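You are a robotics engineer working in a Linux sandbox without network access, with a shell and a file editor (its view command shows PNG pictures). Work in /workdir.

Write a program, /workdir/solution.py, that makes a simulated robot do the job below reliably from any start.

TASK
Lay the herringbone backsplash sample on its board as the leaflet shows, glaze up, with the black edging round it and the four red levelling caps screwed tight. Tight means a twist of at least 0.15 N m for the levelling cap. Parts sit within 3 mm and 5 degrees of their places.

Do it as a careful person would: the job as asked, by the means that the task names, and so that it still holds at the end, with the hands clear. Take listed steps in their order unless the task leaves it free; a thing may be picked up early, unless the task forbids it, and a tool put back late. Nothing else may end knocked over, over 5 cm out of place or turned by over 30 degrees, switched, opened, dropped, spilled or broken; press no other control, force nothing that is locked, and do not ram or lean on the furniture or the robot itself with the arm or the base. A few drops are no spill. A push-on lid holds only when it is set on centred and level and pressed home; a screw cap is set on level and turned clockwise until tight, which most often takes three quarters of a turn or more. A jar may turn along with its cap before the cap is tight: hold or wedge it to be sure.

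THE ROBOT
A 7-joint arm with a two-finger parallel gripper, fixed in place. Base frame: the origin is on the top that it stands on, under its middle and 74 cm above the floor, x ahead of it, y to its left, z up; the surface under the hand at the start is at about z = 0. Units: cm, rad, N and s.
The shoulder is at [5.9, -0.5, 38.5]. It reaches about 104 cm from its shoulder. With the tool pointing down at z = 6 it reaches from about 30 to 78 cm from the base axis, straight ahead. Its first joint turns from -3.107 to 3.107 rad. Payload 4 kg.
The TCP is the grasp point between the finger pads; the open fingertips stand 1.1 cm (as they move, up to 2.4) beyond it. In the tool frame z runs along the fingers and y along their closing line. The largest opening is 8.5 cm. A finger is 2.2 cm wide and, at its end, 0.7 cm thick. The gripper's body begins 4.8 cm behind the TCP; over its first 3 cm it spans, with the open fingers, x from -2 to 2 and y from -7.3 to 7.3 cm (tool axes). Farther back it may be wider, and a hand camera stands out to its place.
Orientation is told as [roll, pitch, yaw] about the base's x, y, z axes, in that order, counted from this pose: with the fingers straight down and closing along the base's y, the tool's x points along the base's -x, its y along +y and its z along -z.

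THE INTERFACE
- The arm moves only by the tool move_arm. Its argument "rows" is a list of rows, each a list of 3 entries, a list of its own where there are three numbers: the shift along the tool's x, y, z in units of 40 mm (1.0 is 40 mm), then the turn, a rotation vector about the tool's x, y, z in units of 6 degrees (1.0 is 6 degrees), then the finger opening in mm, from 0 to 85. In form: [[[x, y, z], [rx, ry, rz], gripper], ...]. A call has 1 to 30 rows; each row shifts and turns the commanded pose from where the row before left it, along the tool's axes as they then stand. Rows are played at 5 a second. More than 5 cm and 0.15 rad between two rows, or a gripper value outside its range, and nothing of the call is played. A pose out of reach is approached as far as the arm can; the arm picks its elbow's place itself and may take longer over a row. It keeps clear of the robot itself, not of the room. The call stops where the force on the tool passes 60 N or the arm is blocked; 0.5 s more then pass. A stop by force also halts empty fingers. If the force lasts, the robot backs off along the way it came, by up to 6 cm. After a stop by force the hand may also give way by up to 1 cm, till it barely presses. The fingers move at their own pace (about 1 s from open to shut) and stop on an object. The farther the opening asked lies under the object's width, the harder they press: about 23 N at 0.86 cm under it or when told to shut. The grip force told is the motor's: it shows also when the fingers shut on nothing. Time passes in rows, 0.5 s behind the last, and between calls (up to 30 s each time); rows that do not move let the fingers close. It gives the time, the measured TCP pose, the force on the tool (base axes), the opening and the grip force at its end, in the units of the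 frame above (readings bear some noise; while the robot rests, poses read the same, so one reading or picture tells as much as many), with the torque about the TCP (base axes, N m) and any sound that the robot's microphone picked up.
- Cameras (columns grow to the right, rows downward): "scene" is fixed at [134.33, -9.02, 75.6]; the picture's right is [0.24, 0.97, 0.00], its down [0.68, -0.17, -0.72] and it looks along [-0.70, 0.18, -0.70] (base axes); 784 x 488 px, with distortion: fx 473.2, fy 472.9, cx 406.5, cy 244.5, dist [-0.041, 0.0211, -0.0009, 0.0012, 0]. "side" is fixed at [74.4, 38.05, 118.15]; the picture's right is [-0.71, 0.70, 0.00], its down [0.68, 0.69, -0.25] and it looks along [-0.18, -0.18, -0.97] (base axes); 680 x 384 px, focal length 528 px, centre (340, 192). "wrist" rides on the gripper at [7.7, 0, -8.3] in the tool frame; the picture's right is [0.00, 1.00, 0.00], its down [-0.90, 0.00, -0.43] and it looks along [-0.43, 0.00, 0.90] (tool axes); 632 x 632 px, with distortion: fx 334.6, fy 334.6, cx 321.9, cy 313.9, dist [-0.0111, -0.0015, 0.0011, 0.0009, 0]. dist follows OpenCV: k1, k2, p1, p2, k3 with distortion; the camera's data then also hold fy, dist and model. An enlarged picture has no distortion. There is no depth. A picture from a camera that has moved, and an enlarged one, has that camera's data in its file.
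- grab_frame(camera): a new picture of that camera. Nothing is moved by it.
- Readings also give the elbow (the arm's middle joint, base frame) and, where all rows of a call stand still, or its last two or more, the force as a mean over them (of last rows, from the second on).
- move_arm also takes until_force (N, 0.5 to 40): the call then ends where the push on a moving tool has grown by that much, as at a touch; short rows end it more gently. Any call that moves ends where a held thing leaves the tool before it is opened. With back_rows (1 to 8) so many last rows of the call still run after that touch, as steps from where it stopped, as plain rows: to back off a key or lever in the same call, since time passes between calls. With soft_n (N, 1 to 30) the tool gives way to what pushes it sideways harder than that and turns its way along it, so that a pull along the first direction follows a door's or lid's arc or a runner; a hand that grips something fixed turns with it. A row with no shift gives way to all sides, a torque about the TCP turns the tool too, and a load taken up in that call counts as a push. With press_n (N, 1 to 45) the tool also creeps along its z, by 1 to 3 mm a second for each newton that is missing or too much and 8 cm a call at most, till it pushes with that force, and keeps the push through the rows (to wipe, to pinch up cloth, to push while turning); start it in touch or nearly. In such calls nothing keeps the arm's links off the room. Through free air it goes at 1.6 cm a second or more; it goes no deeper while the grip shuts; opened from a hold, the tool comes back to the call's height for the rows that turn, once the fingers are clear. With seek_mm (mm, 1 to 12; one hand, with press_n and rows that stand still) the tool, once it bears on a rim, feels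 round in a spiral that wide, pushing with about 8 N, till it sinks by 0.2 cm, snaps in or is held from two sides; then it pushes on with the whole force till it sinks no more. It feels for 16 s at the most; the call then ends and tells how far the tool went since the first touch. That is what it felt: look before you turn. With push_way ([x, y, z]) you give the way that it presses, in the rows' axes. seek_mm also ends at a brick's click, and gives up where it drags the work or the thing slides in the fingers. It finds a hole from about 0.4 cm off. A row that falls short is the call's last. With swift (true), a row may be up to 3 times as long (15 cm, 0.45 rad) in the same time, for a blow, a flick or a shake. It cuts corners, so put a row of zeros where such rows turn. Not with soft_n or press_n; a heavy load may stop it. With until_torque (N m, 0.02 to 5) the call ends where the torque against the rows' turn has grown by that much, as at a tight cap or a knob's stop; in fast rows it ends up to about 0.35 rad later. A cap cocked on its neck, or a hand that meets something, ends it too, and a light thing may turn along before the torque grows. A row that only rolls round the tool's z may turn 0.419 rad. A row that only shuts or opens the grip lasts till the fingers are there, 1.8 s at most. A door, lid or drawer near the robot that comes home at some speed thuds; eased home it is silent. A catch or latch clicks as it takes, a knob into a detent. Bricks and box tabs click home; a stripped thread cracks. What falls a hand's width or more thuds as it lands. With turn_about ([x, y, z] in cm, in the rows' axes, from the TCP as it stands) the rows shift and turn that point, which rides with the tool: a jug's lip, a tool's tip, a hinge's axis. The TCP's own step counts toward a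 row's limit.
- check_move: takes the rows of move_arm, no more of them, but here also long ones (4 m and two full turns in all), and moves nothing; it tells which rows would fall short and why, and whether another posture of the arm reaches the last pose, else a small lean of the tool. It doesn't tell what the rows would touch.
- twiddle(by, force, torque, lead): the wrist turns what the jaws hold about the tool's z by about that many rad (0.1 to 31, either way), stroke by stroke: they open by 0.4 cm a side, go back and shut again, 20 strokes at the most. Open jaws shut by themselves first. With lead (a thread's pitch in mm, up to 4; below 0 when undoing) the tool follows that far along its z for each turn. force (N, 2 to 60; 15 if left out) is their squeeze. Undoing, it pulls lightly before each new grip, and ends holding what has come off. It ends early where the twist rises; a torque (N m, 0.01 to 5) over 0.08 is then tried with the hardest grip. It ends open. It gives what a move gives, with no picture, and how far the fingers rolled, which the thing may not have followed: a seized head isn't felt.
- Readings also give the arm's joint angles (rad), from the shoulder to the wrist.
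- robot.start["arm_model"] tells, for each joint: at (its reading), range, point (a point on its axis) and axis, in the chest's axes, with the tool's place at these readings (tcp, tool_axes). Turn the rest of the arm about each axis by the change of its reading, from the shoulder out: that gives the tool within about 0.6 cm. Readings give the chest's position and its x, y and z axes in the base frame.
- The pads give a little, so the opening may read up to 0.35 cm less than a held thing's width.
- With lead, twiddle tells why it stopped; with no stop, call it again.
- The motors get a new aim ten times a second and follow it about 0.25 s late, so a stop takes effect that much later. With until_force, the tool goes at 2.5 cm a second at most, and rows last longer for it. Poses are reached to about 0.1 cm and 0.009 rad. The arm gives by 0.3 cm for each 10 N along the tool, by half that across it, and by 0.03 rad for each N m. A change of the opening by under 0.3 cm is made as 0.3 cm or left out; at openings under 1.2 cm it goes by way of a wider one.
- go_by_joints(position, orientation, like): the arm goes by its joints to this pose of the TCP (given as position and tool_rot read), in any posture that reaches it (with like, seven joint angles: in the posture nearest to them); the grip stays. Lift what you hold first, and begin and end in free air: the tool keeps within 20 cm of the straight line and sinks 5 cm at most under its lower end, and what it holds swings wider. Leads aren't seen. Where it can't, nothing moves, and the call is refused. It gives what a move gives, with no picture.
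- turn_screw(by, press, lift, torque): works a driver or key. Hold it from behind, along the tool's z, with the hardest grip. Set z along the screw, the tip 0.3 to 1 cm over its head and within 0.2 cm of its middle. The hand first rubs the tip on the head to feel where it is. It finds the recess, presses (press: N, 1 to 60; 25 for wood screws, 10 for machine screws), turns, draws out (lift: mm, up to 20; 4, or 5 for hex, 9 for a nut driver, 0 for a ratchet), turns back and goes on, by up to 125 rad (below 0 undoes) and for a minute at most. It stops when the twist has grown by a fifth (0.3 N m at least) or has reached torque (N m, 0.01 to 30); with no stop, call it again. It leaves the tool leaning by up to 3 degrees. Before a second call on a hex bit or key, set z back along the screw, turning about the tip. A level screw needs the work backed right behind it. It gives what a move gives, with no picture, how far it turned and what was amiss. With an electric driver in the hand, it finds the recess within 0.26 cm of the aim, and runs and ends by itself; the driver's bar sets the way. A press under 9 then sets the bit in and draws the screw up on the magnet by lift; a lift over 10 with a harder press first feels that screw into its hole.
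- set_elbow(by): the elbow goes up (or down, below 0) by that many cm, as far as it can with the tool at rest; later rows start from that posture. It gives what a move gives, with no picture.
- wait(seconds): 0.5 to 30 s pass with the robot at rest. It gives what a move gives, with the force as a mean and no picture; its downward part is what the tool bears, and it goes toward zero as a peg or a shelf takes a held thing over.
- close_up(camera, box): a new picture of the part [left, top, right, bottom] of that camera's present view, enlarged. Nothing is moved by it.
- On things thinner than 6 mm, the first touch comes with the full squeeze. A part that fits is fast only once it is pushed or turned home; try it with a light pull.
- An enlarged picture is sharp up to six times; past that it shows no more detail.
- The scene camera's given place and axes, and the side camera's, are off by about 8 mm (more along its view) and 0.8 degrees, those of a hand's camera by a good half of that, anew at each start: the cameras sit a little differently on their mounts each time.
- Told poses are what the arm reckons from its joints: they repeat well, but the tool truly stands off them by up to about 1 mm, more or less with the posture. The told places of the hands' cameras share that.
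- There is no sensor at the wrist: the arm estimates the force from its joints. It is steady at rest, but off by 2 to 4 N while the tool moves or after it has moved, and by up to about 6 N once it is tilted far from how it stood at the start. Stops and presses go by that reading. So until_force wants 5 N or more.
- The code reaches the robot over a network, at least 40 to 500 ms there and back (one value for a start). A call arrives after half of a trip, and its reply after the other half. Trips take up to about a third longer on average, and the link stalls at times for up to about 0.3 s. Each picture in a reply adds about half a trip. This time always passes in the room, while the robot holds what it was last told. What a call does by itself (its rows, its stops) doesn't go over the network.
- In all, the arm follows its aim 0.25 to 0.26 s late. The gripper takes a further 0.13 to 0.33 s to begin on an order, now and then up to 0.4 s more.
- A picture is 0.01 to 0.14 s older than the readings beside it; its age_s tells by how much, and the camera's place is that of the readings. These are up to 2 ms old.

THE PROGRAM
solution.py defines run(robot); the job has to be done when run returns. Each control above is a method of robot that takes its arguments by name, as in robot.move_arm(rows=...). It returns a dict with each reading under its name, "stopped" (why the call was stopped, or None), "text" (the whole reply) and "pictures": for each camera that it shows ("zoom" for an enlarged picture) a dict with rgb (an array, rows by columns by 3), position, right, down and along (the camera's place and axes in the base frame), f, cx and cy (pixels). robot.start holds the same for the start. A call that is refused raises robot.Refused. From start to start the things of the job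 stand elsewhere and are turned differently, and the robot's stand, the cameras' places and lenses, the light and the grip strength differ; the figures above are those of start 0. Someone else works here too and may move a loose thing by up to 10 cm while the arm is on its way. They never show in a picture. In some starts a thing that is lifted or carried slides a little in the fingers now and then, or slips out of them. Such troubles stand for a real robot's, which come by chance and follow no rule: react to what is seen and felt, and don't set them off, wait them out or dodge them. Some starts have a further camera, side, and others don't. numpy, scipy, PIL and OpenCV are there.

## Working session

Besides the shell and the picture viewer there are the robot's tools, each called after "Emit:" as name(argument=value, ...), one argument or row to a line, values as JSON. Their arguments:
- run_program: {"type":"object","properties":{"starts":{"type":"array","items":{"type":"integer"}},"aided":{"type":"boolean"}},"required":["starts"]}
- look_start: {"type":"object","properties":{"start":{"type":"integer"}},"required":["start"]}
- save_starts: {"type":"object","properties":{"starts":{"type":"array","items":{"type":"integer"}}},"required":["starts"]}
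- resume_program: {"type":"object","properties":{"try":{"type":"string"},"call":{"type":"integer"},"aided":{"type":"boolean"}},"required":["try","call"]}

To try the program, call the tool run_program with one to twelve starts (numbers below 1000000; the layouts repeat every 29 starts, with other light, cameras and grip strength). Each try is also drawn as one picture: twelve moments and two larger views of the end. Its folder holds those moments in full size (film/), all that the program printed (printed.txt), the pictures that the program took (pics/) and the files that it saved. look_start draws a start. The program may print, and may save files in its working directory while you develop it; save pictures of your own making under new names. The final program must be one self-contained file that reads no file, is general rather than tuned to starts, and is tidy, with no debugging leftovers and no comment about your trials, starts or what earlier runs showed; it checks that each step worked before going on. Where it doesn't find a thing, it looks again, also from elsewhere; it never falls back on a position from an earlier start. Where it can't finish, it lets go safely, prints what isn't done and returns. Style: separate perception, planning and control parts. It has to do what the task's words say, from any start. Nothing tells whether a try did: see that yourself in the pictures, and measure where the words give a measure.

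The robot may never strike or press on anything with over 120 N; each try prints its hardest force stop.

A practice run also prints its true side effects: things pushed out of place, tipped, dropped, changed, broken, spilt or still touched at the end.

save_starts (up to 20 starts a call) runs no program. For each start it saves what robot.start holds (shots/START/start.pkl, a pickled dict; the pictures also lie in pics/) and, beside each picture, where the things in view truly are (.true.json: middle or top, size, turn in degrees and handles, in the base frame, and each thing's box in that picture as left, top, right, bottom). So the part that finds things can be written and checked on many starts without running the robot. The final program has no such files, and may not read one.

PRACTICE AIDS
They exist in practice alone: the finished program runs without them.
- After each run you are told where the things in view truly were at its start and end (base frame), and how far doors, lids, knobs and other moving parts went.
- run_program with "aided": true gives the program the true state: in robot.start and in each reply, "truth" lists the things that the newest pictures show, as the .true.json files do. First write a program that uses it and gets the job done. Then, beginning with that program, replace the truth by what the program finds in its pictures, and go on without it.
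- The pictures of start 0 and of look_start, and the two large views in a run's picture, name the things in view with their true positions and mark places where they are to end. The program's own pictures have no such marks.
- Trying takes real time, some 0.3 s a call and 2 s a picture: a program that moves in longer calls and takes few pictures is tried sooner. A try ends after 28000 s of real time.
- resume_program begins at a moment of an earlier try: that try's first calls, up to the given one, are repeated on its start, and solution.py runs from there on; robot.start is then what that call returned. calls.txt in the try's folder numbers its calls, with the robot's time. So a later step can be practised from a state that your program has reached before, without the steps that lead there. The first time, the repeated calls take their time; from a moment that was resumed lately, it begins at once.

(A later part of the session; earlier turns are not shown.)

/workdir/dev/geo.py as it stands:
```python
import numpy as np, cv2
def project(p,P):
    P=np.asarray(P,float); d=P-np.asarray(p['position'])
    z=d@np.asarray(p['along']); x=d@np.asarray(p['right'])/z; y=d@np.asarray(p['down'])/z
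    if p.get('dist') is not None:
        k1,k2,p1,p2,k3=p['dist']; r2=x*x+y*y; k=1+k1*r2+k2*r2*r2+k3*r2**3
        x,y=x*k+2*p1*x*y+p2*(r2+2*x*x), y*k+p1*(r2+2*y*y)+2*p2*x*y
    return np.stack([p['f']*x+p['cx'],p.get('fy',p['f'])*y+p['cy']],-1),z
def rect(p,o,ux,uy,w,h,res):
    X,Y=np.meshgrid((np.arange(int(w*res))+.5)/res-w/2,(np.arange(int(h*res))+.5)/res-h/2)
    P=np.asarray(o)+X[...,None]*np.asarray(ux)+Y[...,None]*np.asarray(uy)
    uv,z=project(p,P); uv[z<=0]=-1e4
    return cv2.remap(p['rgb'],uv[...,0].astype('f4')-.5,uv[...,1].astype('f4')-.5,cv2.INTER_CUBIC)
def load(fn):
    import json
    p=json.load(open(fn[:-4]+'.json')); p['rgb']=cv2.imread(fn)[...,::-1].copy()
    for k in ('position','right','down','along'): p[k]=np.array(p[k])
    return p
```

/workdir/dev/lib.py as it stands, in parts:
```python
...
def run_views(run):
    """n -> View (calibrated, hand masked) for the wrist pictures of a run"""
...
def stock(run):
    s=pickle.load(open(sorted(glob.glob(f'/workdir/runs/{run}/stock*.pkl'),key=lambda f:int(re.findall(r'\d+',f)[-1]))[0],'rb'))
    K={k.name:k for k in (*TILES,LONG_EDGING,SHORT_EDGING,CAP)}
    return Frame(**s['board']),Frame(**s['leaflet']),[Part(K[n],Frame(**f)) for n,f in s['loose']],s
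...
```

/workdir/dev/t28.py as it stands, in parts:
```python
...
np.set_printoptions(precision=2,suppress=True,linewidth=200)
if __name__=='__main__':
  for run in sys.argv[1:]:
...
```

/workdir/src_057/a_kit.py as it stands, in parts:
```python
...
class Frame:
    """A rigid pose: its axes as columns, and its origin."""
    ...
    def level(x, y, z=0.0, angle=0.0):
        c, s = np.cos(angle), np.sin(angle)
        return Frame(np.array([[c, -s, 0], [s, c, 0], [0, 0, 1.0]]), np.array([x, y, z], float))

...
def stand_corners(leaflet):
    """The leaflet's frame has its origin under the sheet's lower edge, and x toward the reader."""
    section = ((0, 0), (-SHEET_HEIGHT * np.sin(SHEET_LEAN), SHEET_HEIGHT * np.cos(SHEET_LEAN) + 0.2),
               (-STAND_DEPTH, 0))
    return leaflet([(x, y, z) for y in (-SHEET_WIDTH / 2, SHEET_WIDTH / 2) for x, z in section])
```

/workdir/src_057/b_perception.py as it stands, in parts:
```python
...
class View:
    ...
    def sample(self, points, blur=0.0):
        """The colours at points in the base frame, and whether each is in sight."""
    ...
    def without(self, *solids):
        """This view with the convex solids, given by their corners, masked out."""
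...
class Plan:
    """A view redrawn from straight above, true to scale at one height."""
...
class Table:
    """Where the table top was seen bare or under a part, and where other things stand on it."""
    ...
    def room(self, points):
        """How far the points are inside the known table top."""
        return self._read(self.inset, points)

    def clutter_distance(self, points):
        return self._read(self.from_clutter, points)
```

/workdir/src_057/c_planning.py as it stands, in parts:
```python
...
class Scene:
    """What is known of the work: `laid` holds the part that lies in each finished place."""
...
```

View /workdir/dev/o.png

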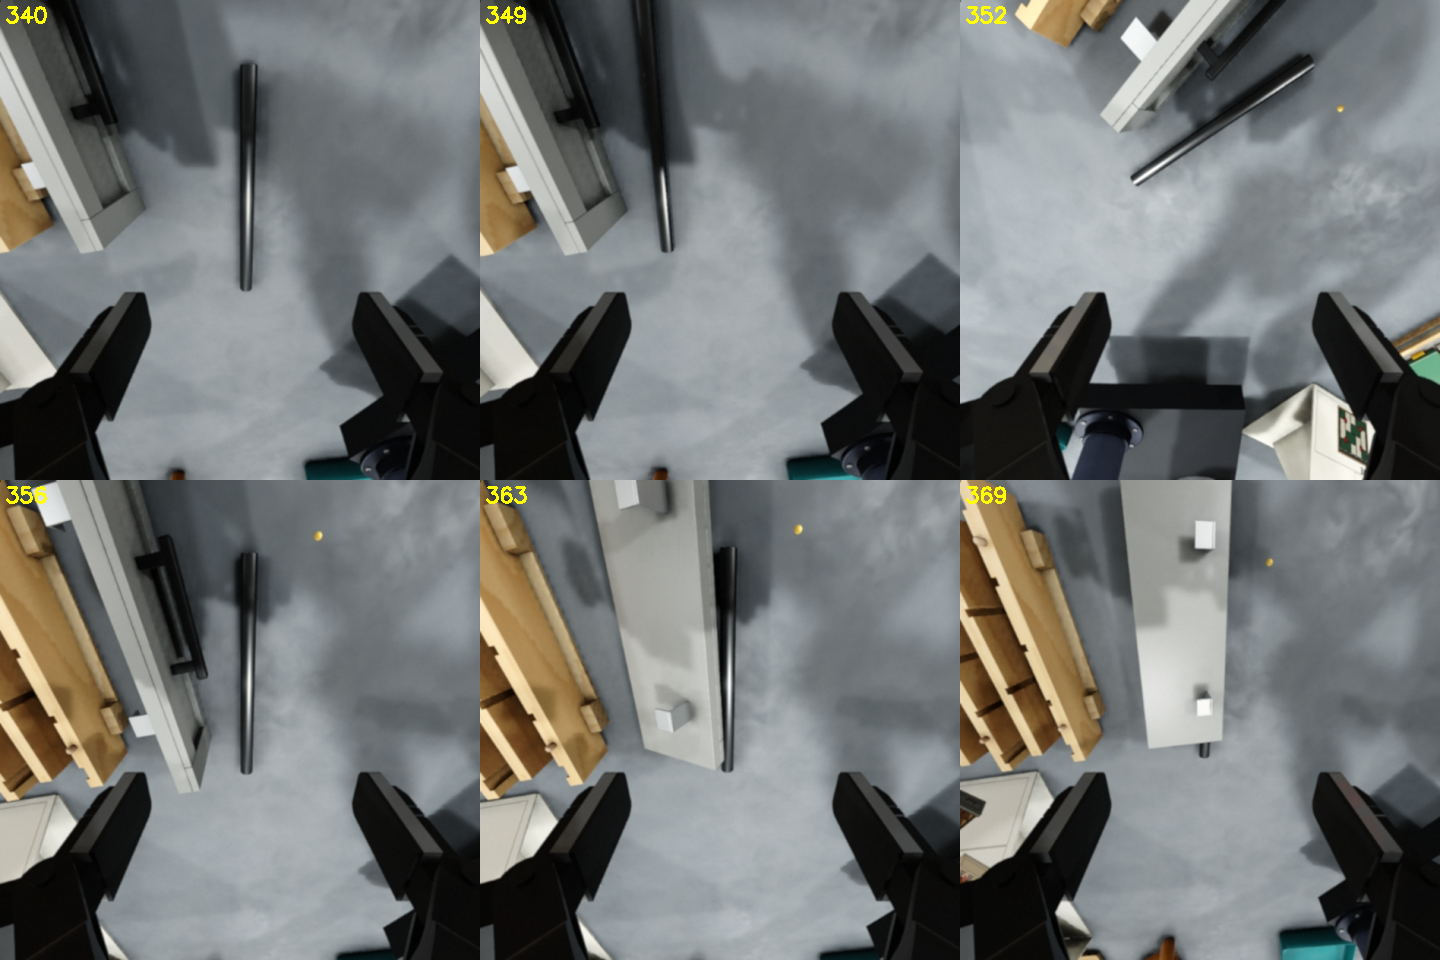

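```bash
cd /workdir/dev && cat > cm.py <<'EOF'
from lib import *
def table_of(run):
    board,leaflet,loose,s=stock(run); V=run_views(run)
    views=[V[n].without(stand_corners(leaflet)) for n in s['views']]
    return Scene(board,leaflet,Table(views,board,leaflet,loose),loose),views,V
def draw(scene,views,size=700):
    P=[Plan(v,0,4,scene.board.origin,85) for v in views]
    cols=np.stack([np.where(p.seen[...,None],v.sample(p.points)[0],np.nan) for p,v in zip(P,views)])
    import warnings; warnings.simplefilter('ignore')
    im=np.nan_to_num(np.nanmedian(cols,axis=0)).astype(np.uint8)[...,::-1].copy()
    d=scene.table.clutter_distance(P[0].points); r=scene.table.room(P[0].points)
    for m,c in ((d<=0,(0,0,255)),(r>0,(0,255,0))):
        cv2.drawContours(im,cv2.findContours(m.astype(np.uint8),cv2.RETR_LIST,cv2.CHAIN_APPROX_NONE)[0],-1,c,1)
    im[d<=0]=(im[d<=0]*0.7+np.array([0,0,76])).astype(np.uint8)
    return im,P[0]
if __name__=='__main__':
    ims=[]
    for run in sys.argv[1:]:
        sc,views,V=table_of(run); im,P=draw(sc,views); cv2.putText(im,run[-4:],(5,22),0,0.7,(0,255,255),2); ims.append(im)
    while len(ims)%2: ims.append(ims[0]*0)
    cv2.imwrite('o.png',np.vstack([np.hstack(ims[i:i+2]) for i in range(0,len(ims),2)]))
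EOF
python3 cm.py 060_start3062 060_start3064 060_start3065 060_start3069; cd ..; grep -h "> carry\|> slide" runs/05[5-8]_*/log.txt runs/060_*/log.txt | grep LAY | awk '{c=substr($NF,2)+0; if (c>=25) n++; t++} END {print n, t}'; grep "> carry" runs/05[5-8]_*/log.txt runs/060_*/log.txt | grep LAY | awk '{c=substr($NF,2)+0; if (c>=25) print}' | cut -c1-190
```

```text
49 877
runs/055_start3019/log.txt: > carry  LAY green half tile(18.55 28.10 -0.00|39.7) hold<0.00 0.00 2.39 h0.00 p-0.00 r0.00> o6.3 -> (56.36 5.89 1.60|45.1) c29.1
runs/055_start3021/log.txt: > carry  LAY green half tile(6.08 35.98 -0.00|132.1) hold<0.00 0.00 2.39 h-1.57 p-0.00 r0.00> o6.3 -> (49.19 12.67 1.60|134.8) c29.3
runs/056_start3023/log.txt: > carry  LAY short edging(20.20 40.21 0.00|41.0) hold<0.00 0.00 2.77 h0.00 p-0.00 r0.00> o2.8 -> (44.04 29.13 1.60|45.0) c28.7
runs/056_start3027/log.txt: > carry  LAY white half tile(48.65 44.47 -0.00|0.5) hold<0.00 0.00 2.39 h0.00 p-0.00 r0.00> o6.3 -> (48.21 11.17 1.60|45.9) c29.4
runs/056_start3027/log.txt: > carry  LAY green half tile(56.50 39.50 -0.00|95.5) hold<0.00 0.00 2.39 h-1.57 p-0.00 r0.00> o6.3 -> (55.96 3.60 1.60|135.8) c29.3
runs/056_start3027/log.txt: > carry  LAY green half tile(51.11 44.31 -0.00|96.3) hold<0.00 0.00 2.39 h-1.57 p-0.00 r0.00> o6.3 -> (55.96 3.60 1.60|135.8) c29.4
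runs/056_start3027/log.txt: > carry  LAY levelling cap(36.72 45.58 -0.00|0.0) hold<0.00 0.00 3.32 h1.05 p-0.00 r0.00> o4.0 -> (63.39 15.20 2.60|-44.2) c28.3
runs/056_start3027/log.txt: > carry  LAY levelling cap(41.58 49.59 -0.00|-0.0) hold<0.00 0.00 3.32 h1.05 p-0.00 r0.00> o4.0 -> (51.78 26.52 2.60|-44.2) c28.5
runs/056_start3029/log.txt: > carry  LAY white half tile(68.68 2.75 -0.00|59.4) hold<0.00 0.00 2.39 h-1.57 p-0.00 r0.00> o6.3 -> (43.01 4.03 1.60|85.8) c28.8
runs/056_start3029/log.txt: > carry  LAY levelling cap(68.04 11.33 -0.00|0.0) hold<0.00 0.00 3.32 h0.00 p-0.00 r0.00> o4.0 -> (57.04 11.11 2.60|25.8) c28.5
runs/056_start3030/log.txt: > carry  LAY long edging(18.72 60.85 -0.00|43.0) hold<0.00 0.00 2.77 h0.00 p-0.00 r0.00> o2.8 -> (44.40 10.69 1.60|-47.6) c29.7
runs/056_start3030/log.txt: > carry  LAY levelling cap(43.19 55.00 -0.00|0.0) hold<0.00 0.00 3.32 h1.05 p-0.00 r0.00> o4.0 -> (43.61 20.90 2.60|-47.5) c28.5
runs/056_start3030/log.txt: > carry  LAY levelling cap(48.40 49.43 -0.00|0.0) hold<0.00 0.00 3.32 h1.05 p-0.00 r0.00> o4.0 -> (62.57 16.24 2.60|-47.5) c28.4
runs/057_start3026/log.txt: > carry  LAY levelling cap(16.75 32.88 -0.00|0.0) hold<0.00 0.00 3.32 h1.05 p-0.00 r0.00> o4.0 -> (55.52 30.19 2.60|-44.8) c28.4
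runs/057_start3031/log.txt: > carry  LAY levelling cap(58.62 36.91 0.00|-0.0) hold<0.00 0.00 3.32 h0.52 p-0.00 r0.00> o4.0 -> (64.09 17.35 2.60|-14.9) c28.1
runs/057_start3031/log.txt: > carry  LAY levelling cap(54.29 41.52 -0.00|0.0) hold<0.00 0.00 3.32 h0.52 p-0.00 r0.00> o4.0 -> (52.63 28.78 2.60|-14.9) c28.5
runs/057_start3032/log.txt: > carry  LAY white half tile(37.10 56.91 -0.00|39.2) hold<0.00 0.00 2.39 h0.00 p-0.00 r0.00> o6.3 -> (57.61 22.95 1.60|44.0) c28.8
runs/057_start3032/log.txt: > carry  LAY levelling cap(14.66 25.88 -0.00|0.0) hold<0.00 0.00 3.32 h1.05 p-0.00 r0.00> o4.0 -> (53.56 7.76 2.60|-45.9) c28.2
runs/057_start3036/log.txt: > carry  LAY white tile(79.17 -0.01 0.00|131.0) hold<2.10 -0.00 2.39 h-3.14 p-0.00 r0.00> o6.3 -> (66.60 24.04 1.60|133.5) c33.3
runs/057_start3036/log.txt: > carry  LAY green half tile(44.76 25.96 -0.00|45.2) hold<0.00 0.00 2.39 h0.00 p-0.00 r0.00> o6.3 -> (72.17 18.15 1.60|43.5) c28.9
runs/057_start3036/log.txt: > carry  LAY short edging(32.67 34.66 0.00|43.3) hold<0.00 0.00 2.77 h0.00 p-0.00 r0.00> o2.8 -> (69.36 26.31 1.60|-46.6) c29.3
runs/057_start3036/log.txt: > carry  LAY levelling cap(22.26 43.52 -0.00|0.0) hold<0.00 0.00 3.32 h1.05 p-0.00 r0.00> o4.0 -> (56.57 7.09 2.60|-46.6) c28.3
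runs/057_start3036/log.txt: > carry  LAY levelling cap(21.79 51.61 -0.00|0.0) hold<0.00 0.00 3.32 h1.05 p-0.00 r0.00> o4.0 -> (60.90 26.08 2.60|-76.6) c29.3
runs/057_start3037/log.txt: > carry  LAY green half tile(14.25 30.41 -0.00|110.4) hold<0.00 0.00 2.39 h0.00 p-0.00 r0.00> o6.3 -> (50.74 11.76 1.60|44.0) c29.4
runs/058_start3039/log.txt: > carry  LAY levelling cap(15.10 31.15 -0.00|0.0) hold<0.00 0.00 3.32 h1.05 p-0.00 r0.00> o4.0 -> (59.28 24.62 2.60|-28.3) c28.3
runs/058_start3039/log.txt: > carry  LAY levelling cap(11.46 37.29 -0.00|0.0) hold<0.00 0.00 3.32 h1.05 p-0.00 r0.00> o4.0 -> (50.76 38.43 2.60|1.7) c30.2
runs/058_start3040/log.txt: > carry  LAY levelling cap(10.04 36.22 -0.00|0.0) hold<0.00 0.00 3.32 h1.05 p-0.00 r0.00> o4.0 -> (46.49 18.64 2.60|-45.8) c28.5
runs/058_start3040/log.txt: > carry  LAY levelling cap(12.66 28.95 -0.00|0.0) hold<0.00 0.00 3.32 h2.62 p-0.00 r0.00> o4.0 -> (58.09 29.98 2.60|-135.8) c29.8
runs/058_start3041/log.txt: > carry  LAY levelling cap(21.15 34.36 -0.00|0.0) hold<0.00 0.00 3.32 h1.05 p-0.00 r0.00> o4.0 -> (49.11 22.50 2.60|-41.2) c28.2
runs/058_start3041/log.txt: > carry  LAY levelling cap(41.55 60.88 -0.00|0.0) hold<0.00 0.00 3.32 h1.05 p-0.00 r0.00> o4.0 -> (68.41 19.95 2.60|-41.2) c28.2
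runs/058_start3041/log.txt: > carry  LAY levelling cap(25.90 67.72 -0.00|0.0) hold<0.00 0.00 3.32 h1.05 p-0.00 r0.00> o4.0 -> (56.22 30.60 2.60|-41.3) c28.4
runs/058_start3043/log.txt: > carry  LAY white half tile(66.67 34.05 -0.00|166.5) hold<0.00 0.00 2.39 h-3.14 p-0.00 r0.00> o6.3 -> (41.34 5.97 1.60|-177.9) c28.9
runs/058_start3043/log.txt: > carry  LAY white half tile(66.56 34.24 0.00|164.0) hold<0.00 0.00 2.39 h-3.14 p-0.00 r0.00> o6.3 -> (41.34 5.97 1.60|-177.9) c29.0
runs/058_start3044/log.txt: > carry  LAY short edging(17.06 34.74 0.00|27.8) hold<0.00 0.00 2.77 h0.00 p-0.00 r0.00> o2.8 -> (46.75 33.50 1.60|42.4) c28.8
runs/060_start3060/log.txt: > carry  LAY short edging(14.48 56.47 -0.00|37.7) hold<0.00 0.00 2.77 h0.00 p-0.00 r0.00> o2.8 -> (43.99 29.18 1.60|44.8) c28.9
runs/060_start3060/log.txt: > carry  LAY levelling cap(58.50 36.78 -0.00|0.0) hold<0.00 0.00 3.32 h0.52 p-0.00 r0.00> o4.0 -> (63.85 17.17 2.60|-15.3) c28.1
runs/060_start3060/log.txt: > carry  LAY levelling cap(54.19 41.43 -0.00|0.0) hold<0.00 0.00 3.32 h0.52 p-0.00 r0.00> o4.0 -> (52.47 28.73 2.60|-15.3) c28.5
runs/060_start3061/log.txt: > carry  LAY white half tile(37.06 56.68 0.00|39.2) hold<0.00 0.00 2.39 h0.00 p-0.00 r0.00> o6.3 -> (57.57 22.68 1.60|44.0) c28.8
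runs/060_start3061/log.txt: > carry  LAY levelling cap(14.67 25.68 -0.00|0.0) hold<0.00 0.00 3.32 h1.05 p-0.00 r0.00> o4.0 -> (53.50 7.56 2.60|-46.0) c28.2
runs/060_start3062/log.txt: > carry  LAY short edging(7.37 53.84 -0.00|33.5) hold<0.00 0.00 2.77 h0.00 p-0.00 r0.00> o2.8 -> (45.24 28.05 1.60|44.8) c29.2
runs/060_start3062/log.txt: > carry  LAY short edging(7.27 53.85 -0.00|35.9) hold<0.00 0.00 2.77 h0.00 p-0.00 r0.00> o2.8 -> (45.24 28.05 1.60|44.8) c31.7
runs/060_start3063/log.txt: > carry  LAY short edging(27.44 48.59 0.00|37.4) hold<0.00 0.00 2.77 h0.00 p-0.00 r0.00> o2.8 -> (44.38 27.33 1.60|47.0) c28.8
runs/060_start3063/log.txt: > carry  LAY levelling cap(12.21 33.92 -0.00|0.0) hold<0.00 0.00 3.32 h1.05 p-0.00 r0.00> o4.0 -> (64.73 16.13 2.60|-43.1) c28.3
runs/060_start3065/log.txt: > carry  LAY white tile(79.37 -0.03 -0.00|131.0) hold<2.10 -0.00 2.39 h-3.14 p-0.00 r0.00> o6.3 -> (66.81 24.03 1.60|133.5) c33.3
runs/060_start3065/log.txt: > carry  LAY green half tile(45.00 25.90 -0.00|46.6) hold<0.00 0.00 2.39 h0.00 p-0.00 r0.00> o6.3 -> (72.43 18.14 1.60|43.5) c28.9
runs/060_start3065/log.txt: > carry  LAY short edging(32.89 34.66 0.00|43.3) hold<0.00 0.00 2.77 h0.00 p-0.00 r0.00> o2.4 -> (69.61 26.29 1.60|-46.5) c30.5
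runs/060_start3065/log.txt: > carry  LAY levelling cap(22.00 51.57 -0.00|0.0) hold<0.00 0.00 3.32 h1.05 p-0.00 r0.00> o4.0 -> (61.16 26.06 2.60|-76.6) c29.5
runs/060_start3066/log.txt: > carry  LAY green half tile(14.17 30.48 -0.00|110.8) hold<0.00 0.00 2.39 h0.00 p-0.00 r0.00> o6.3 -> (50.71 11.78 1.60|44.0) c29.4
runs/060_start3070/log.txt: > carry  LAY levelling cap(41.47 60.98 0.00|-0.0) hold<0.00 0.00 3.32 h1.05 p-0.00 r0.00> o4.0 -> (56.12 30.77 2.60|-41.2) c28.3
```

View /workdir/dev/o.png

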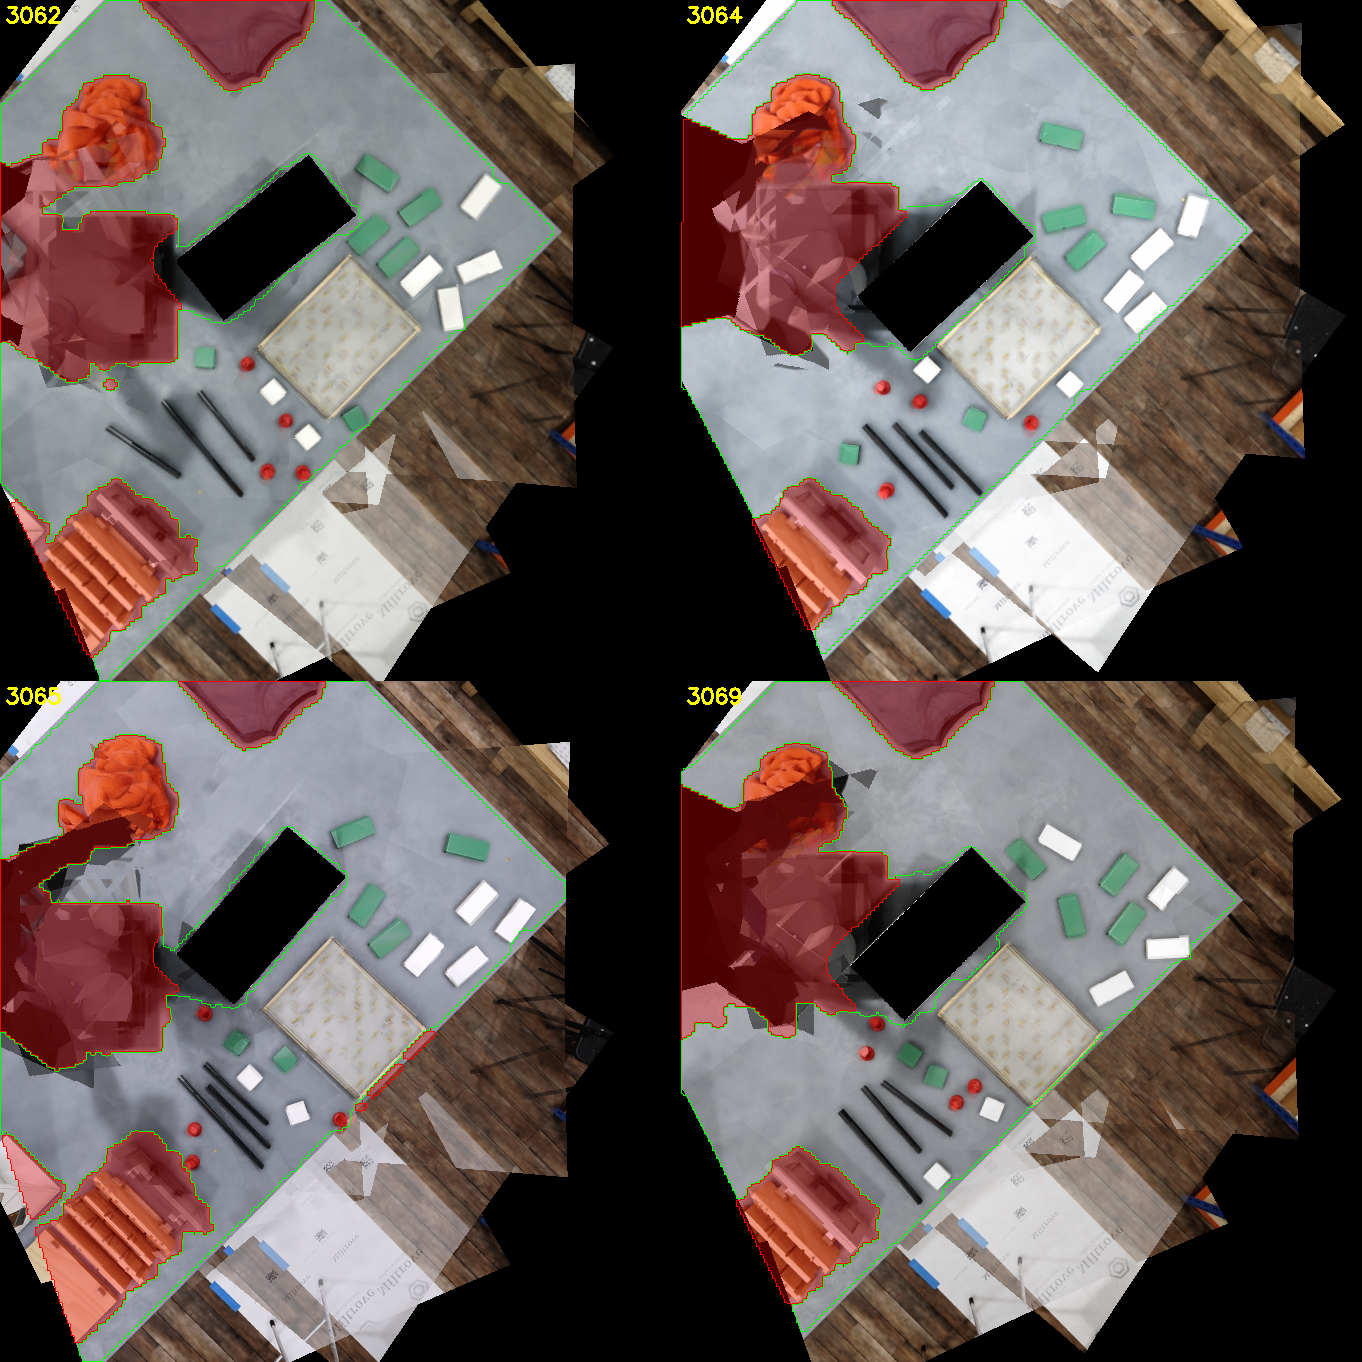

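```bash
cd /workdir/dev && python3 - <<'EOF'
from lib import *
V=run_views('060_start3062')
ims=[]
for n in (352,354,356):
    im=V[n].rgb.astype(np.uint8)[...,::-1].copy()[:440]
    for x in range(0,632,50): cv2.putText(im,str(x),(x,10),0,0.35,(0,255,255),1); cv2.line(im,(x,12),(x,18),(0,255,255))
    for y in range(50,440,50): cv2.putText(im,str(y),(8,y+4),0,0.35,(0,255,255),1); cv2.line(im,(0,y),(6,y),(0,255,255))
    ims.append(im[:,:480])
cv2.imwrite('o.png',np.hstack(ims))
EOF
```

```text
(no output)
```

View /workdir/dev/o.png

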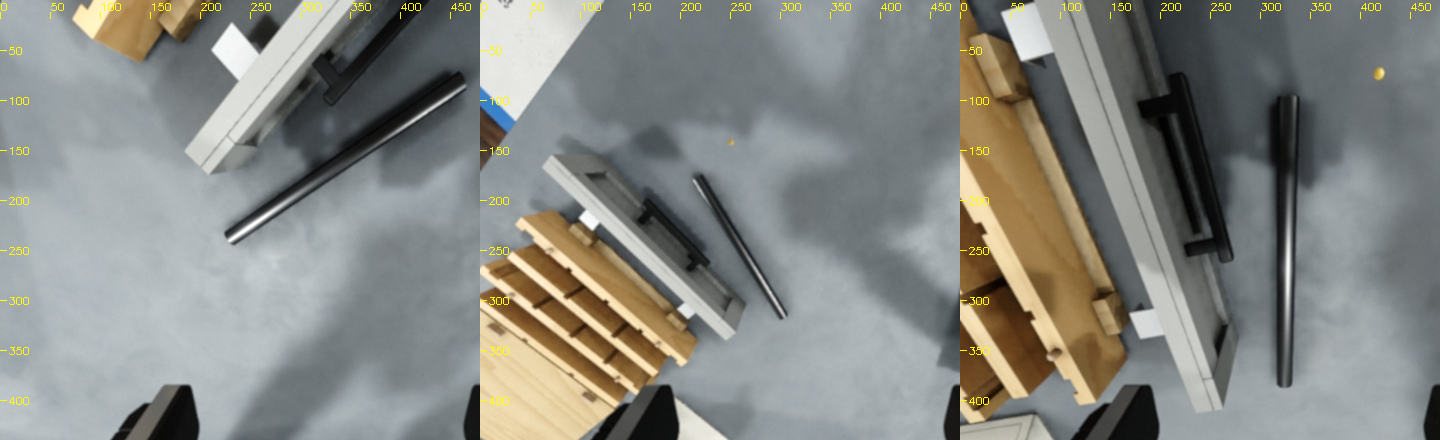

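```bash
cd /workdir/dev && python3 - <<'EOF'
from lib import *
V=run_views('060_start3062')
def tri(obs,z=None):
    f=lambda p: np.concatenate([V[n].project(p)[0]-px for n,px in obs.items()]+([[100*(p[2]-z)]] if z is not None else []))
    r=least_squares(f,[3,58,8.]); return r.x.round(2),np.abs(r.fun).max().round(1)
a=tri({352:(212,173),354:(256,331),356:(262,409)}); print('top front',a)
print('top back',tri({352:(185,153),354:(247,339),356:(238,412)}))
print('far front',tri({354:(72,155)},a[0][2])); print('far back',tri({354:(64,167)},a[0][2]))
print('handle',tri({352:(330,102),354:(228,265),356:(268,260)})); print('handle2',tri({354:(168,202),356:(218,76)}))
print('bottom front',tri({354:(266,303)},0),tri({356:(278,338)},0))
import geo
from cm import table_of
sc,views,_=table_of('060_start3062')
p=Frame.level(7.37,53.84,0,np.radians(33.5))
print([round(float(sc.table.clutter_distance(p([x,y,0]))),1) for x in (-8,0,8) for y in (-3,0,3,6)])
print(sc.table.clutter_distance(p([[0,y,0] for y in range(-8,9)])))
EOF
grep -n "clutter\|CLUTTER\|LEAST_CLEARANCE" ../src/*.py | cut -c1-170
```

```text
top front (array([3.000e-02, 5.352e+01, 9.220e+00]), np.float64(1.4))
top back (array([-1.51, 54.54,  8.69]), np.float64(0.5))
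far front (array([17.77, 71.29,  9.22]), np.float64(0.0))
far back (array([16.61, 72.31,  9.22]), np.float64(0.0))
handle (array([ 6.73, 57.68,  4.97]), np.float64(0.9))
handle2 (array([13.48, 64.61,  4.48]), np.float64(1.5))
bottom front (array([-0.32, 53.52, -0.  ]), np.float64(0.0)) (array([-0.4 , 53.43,  0.  ]), np.float64(0.0))
[6.5, 3.3, 0.7, 0.0, 6.4, 3.3, 0.5, 0.0, 5.5, 2.7, 0.0, 0.0]
[11.431902 10.269752  9.3604    8.67575   7.5136    6.35145   5.6668
  4.50465   3.3425    2.8018    1.63965   0.4775    0.        0.
  0.        0.        0.      ]
../src/b_perception.py:789:        clutter = cv2.morphologyEx((whole - top) * (stand > 6), cv2.MORPH_OPEN, self.plan.disc(2.5))
../src/b_perception.py:791:        self.from_clutter = np.minimum(cv2.distanceTransform(1 - clutter, cv2.DIST_L2, 3) / self.plan.scale, 50)
../src/b_perception.py:802:    def clutter_distance(self, points):
../src/b_perception.py:803:        return self._read(self.from_clutter, points)
../src/c_planning.py:7:LEAST_CLEARANCE = 0.9  # where there is no other way; patches that may be mere marks on the table count as this
../src/c_planning.py:8:CLUTTER_HEIGHT = 13.0
../src/c_planning.py:352:            clutter = prism_distance(self.scene.table.clutter_distance(centres), centres[..., 2] - CLUTTER_HEIGHT)
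../src/c_planning.py:353:            gaps.append(np.maximum(clutter - balls[:, 3] + CLEARANCE, LEAST_CLEARANCE + 0.01))
../src/c_planning.py:362:        return np.where(gap >= LEAST_CLEARANCE, cost, np.inf)
../src/c_planning.py:583:        for needed, count in ((roomy, 600), (roomy, 2000), (min(roomy, LEAST_CLEARANCE), 2000)):
```

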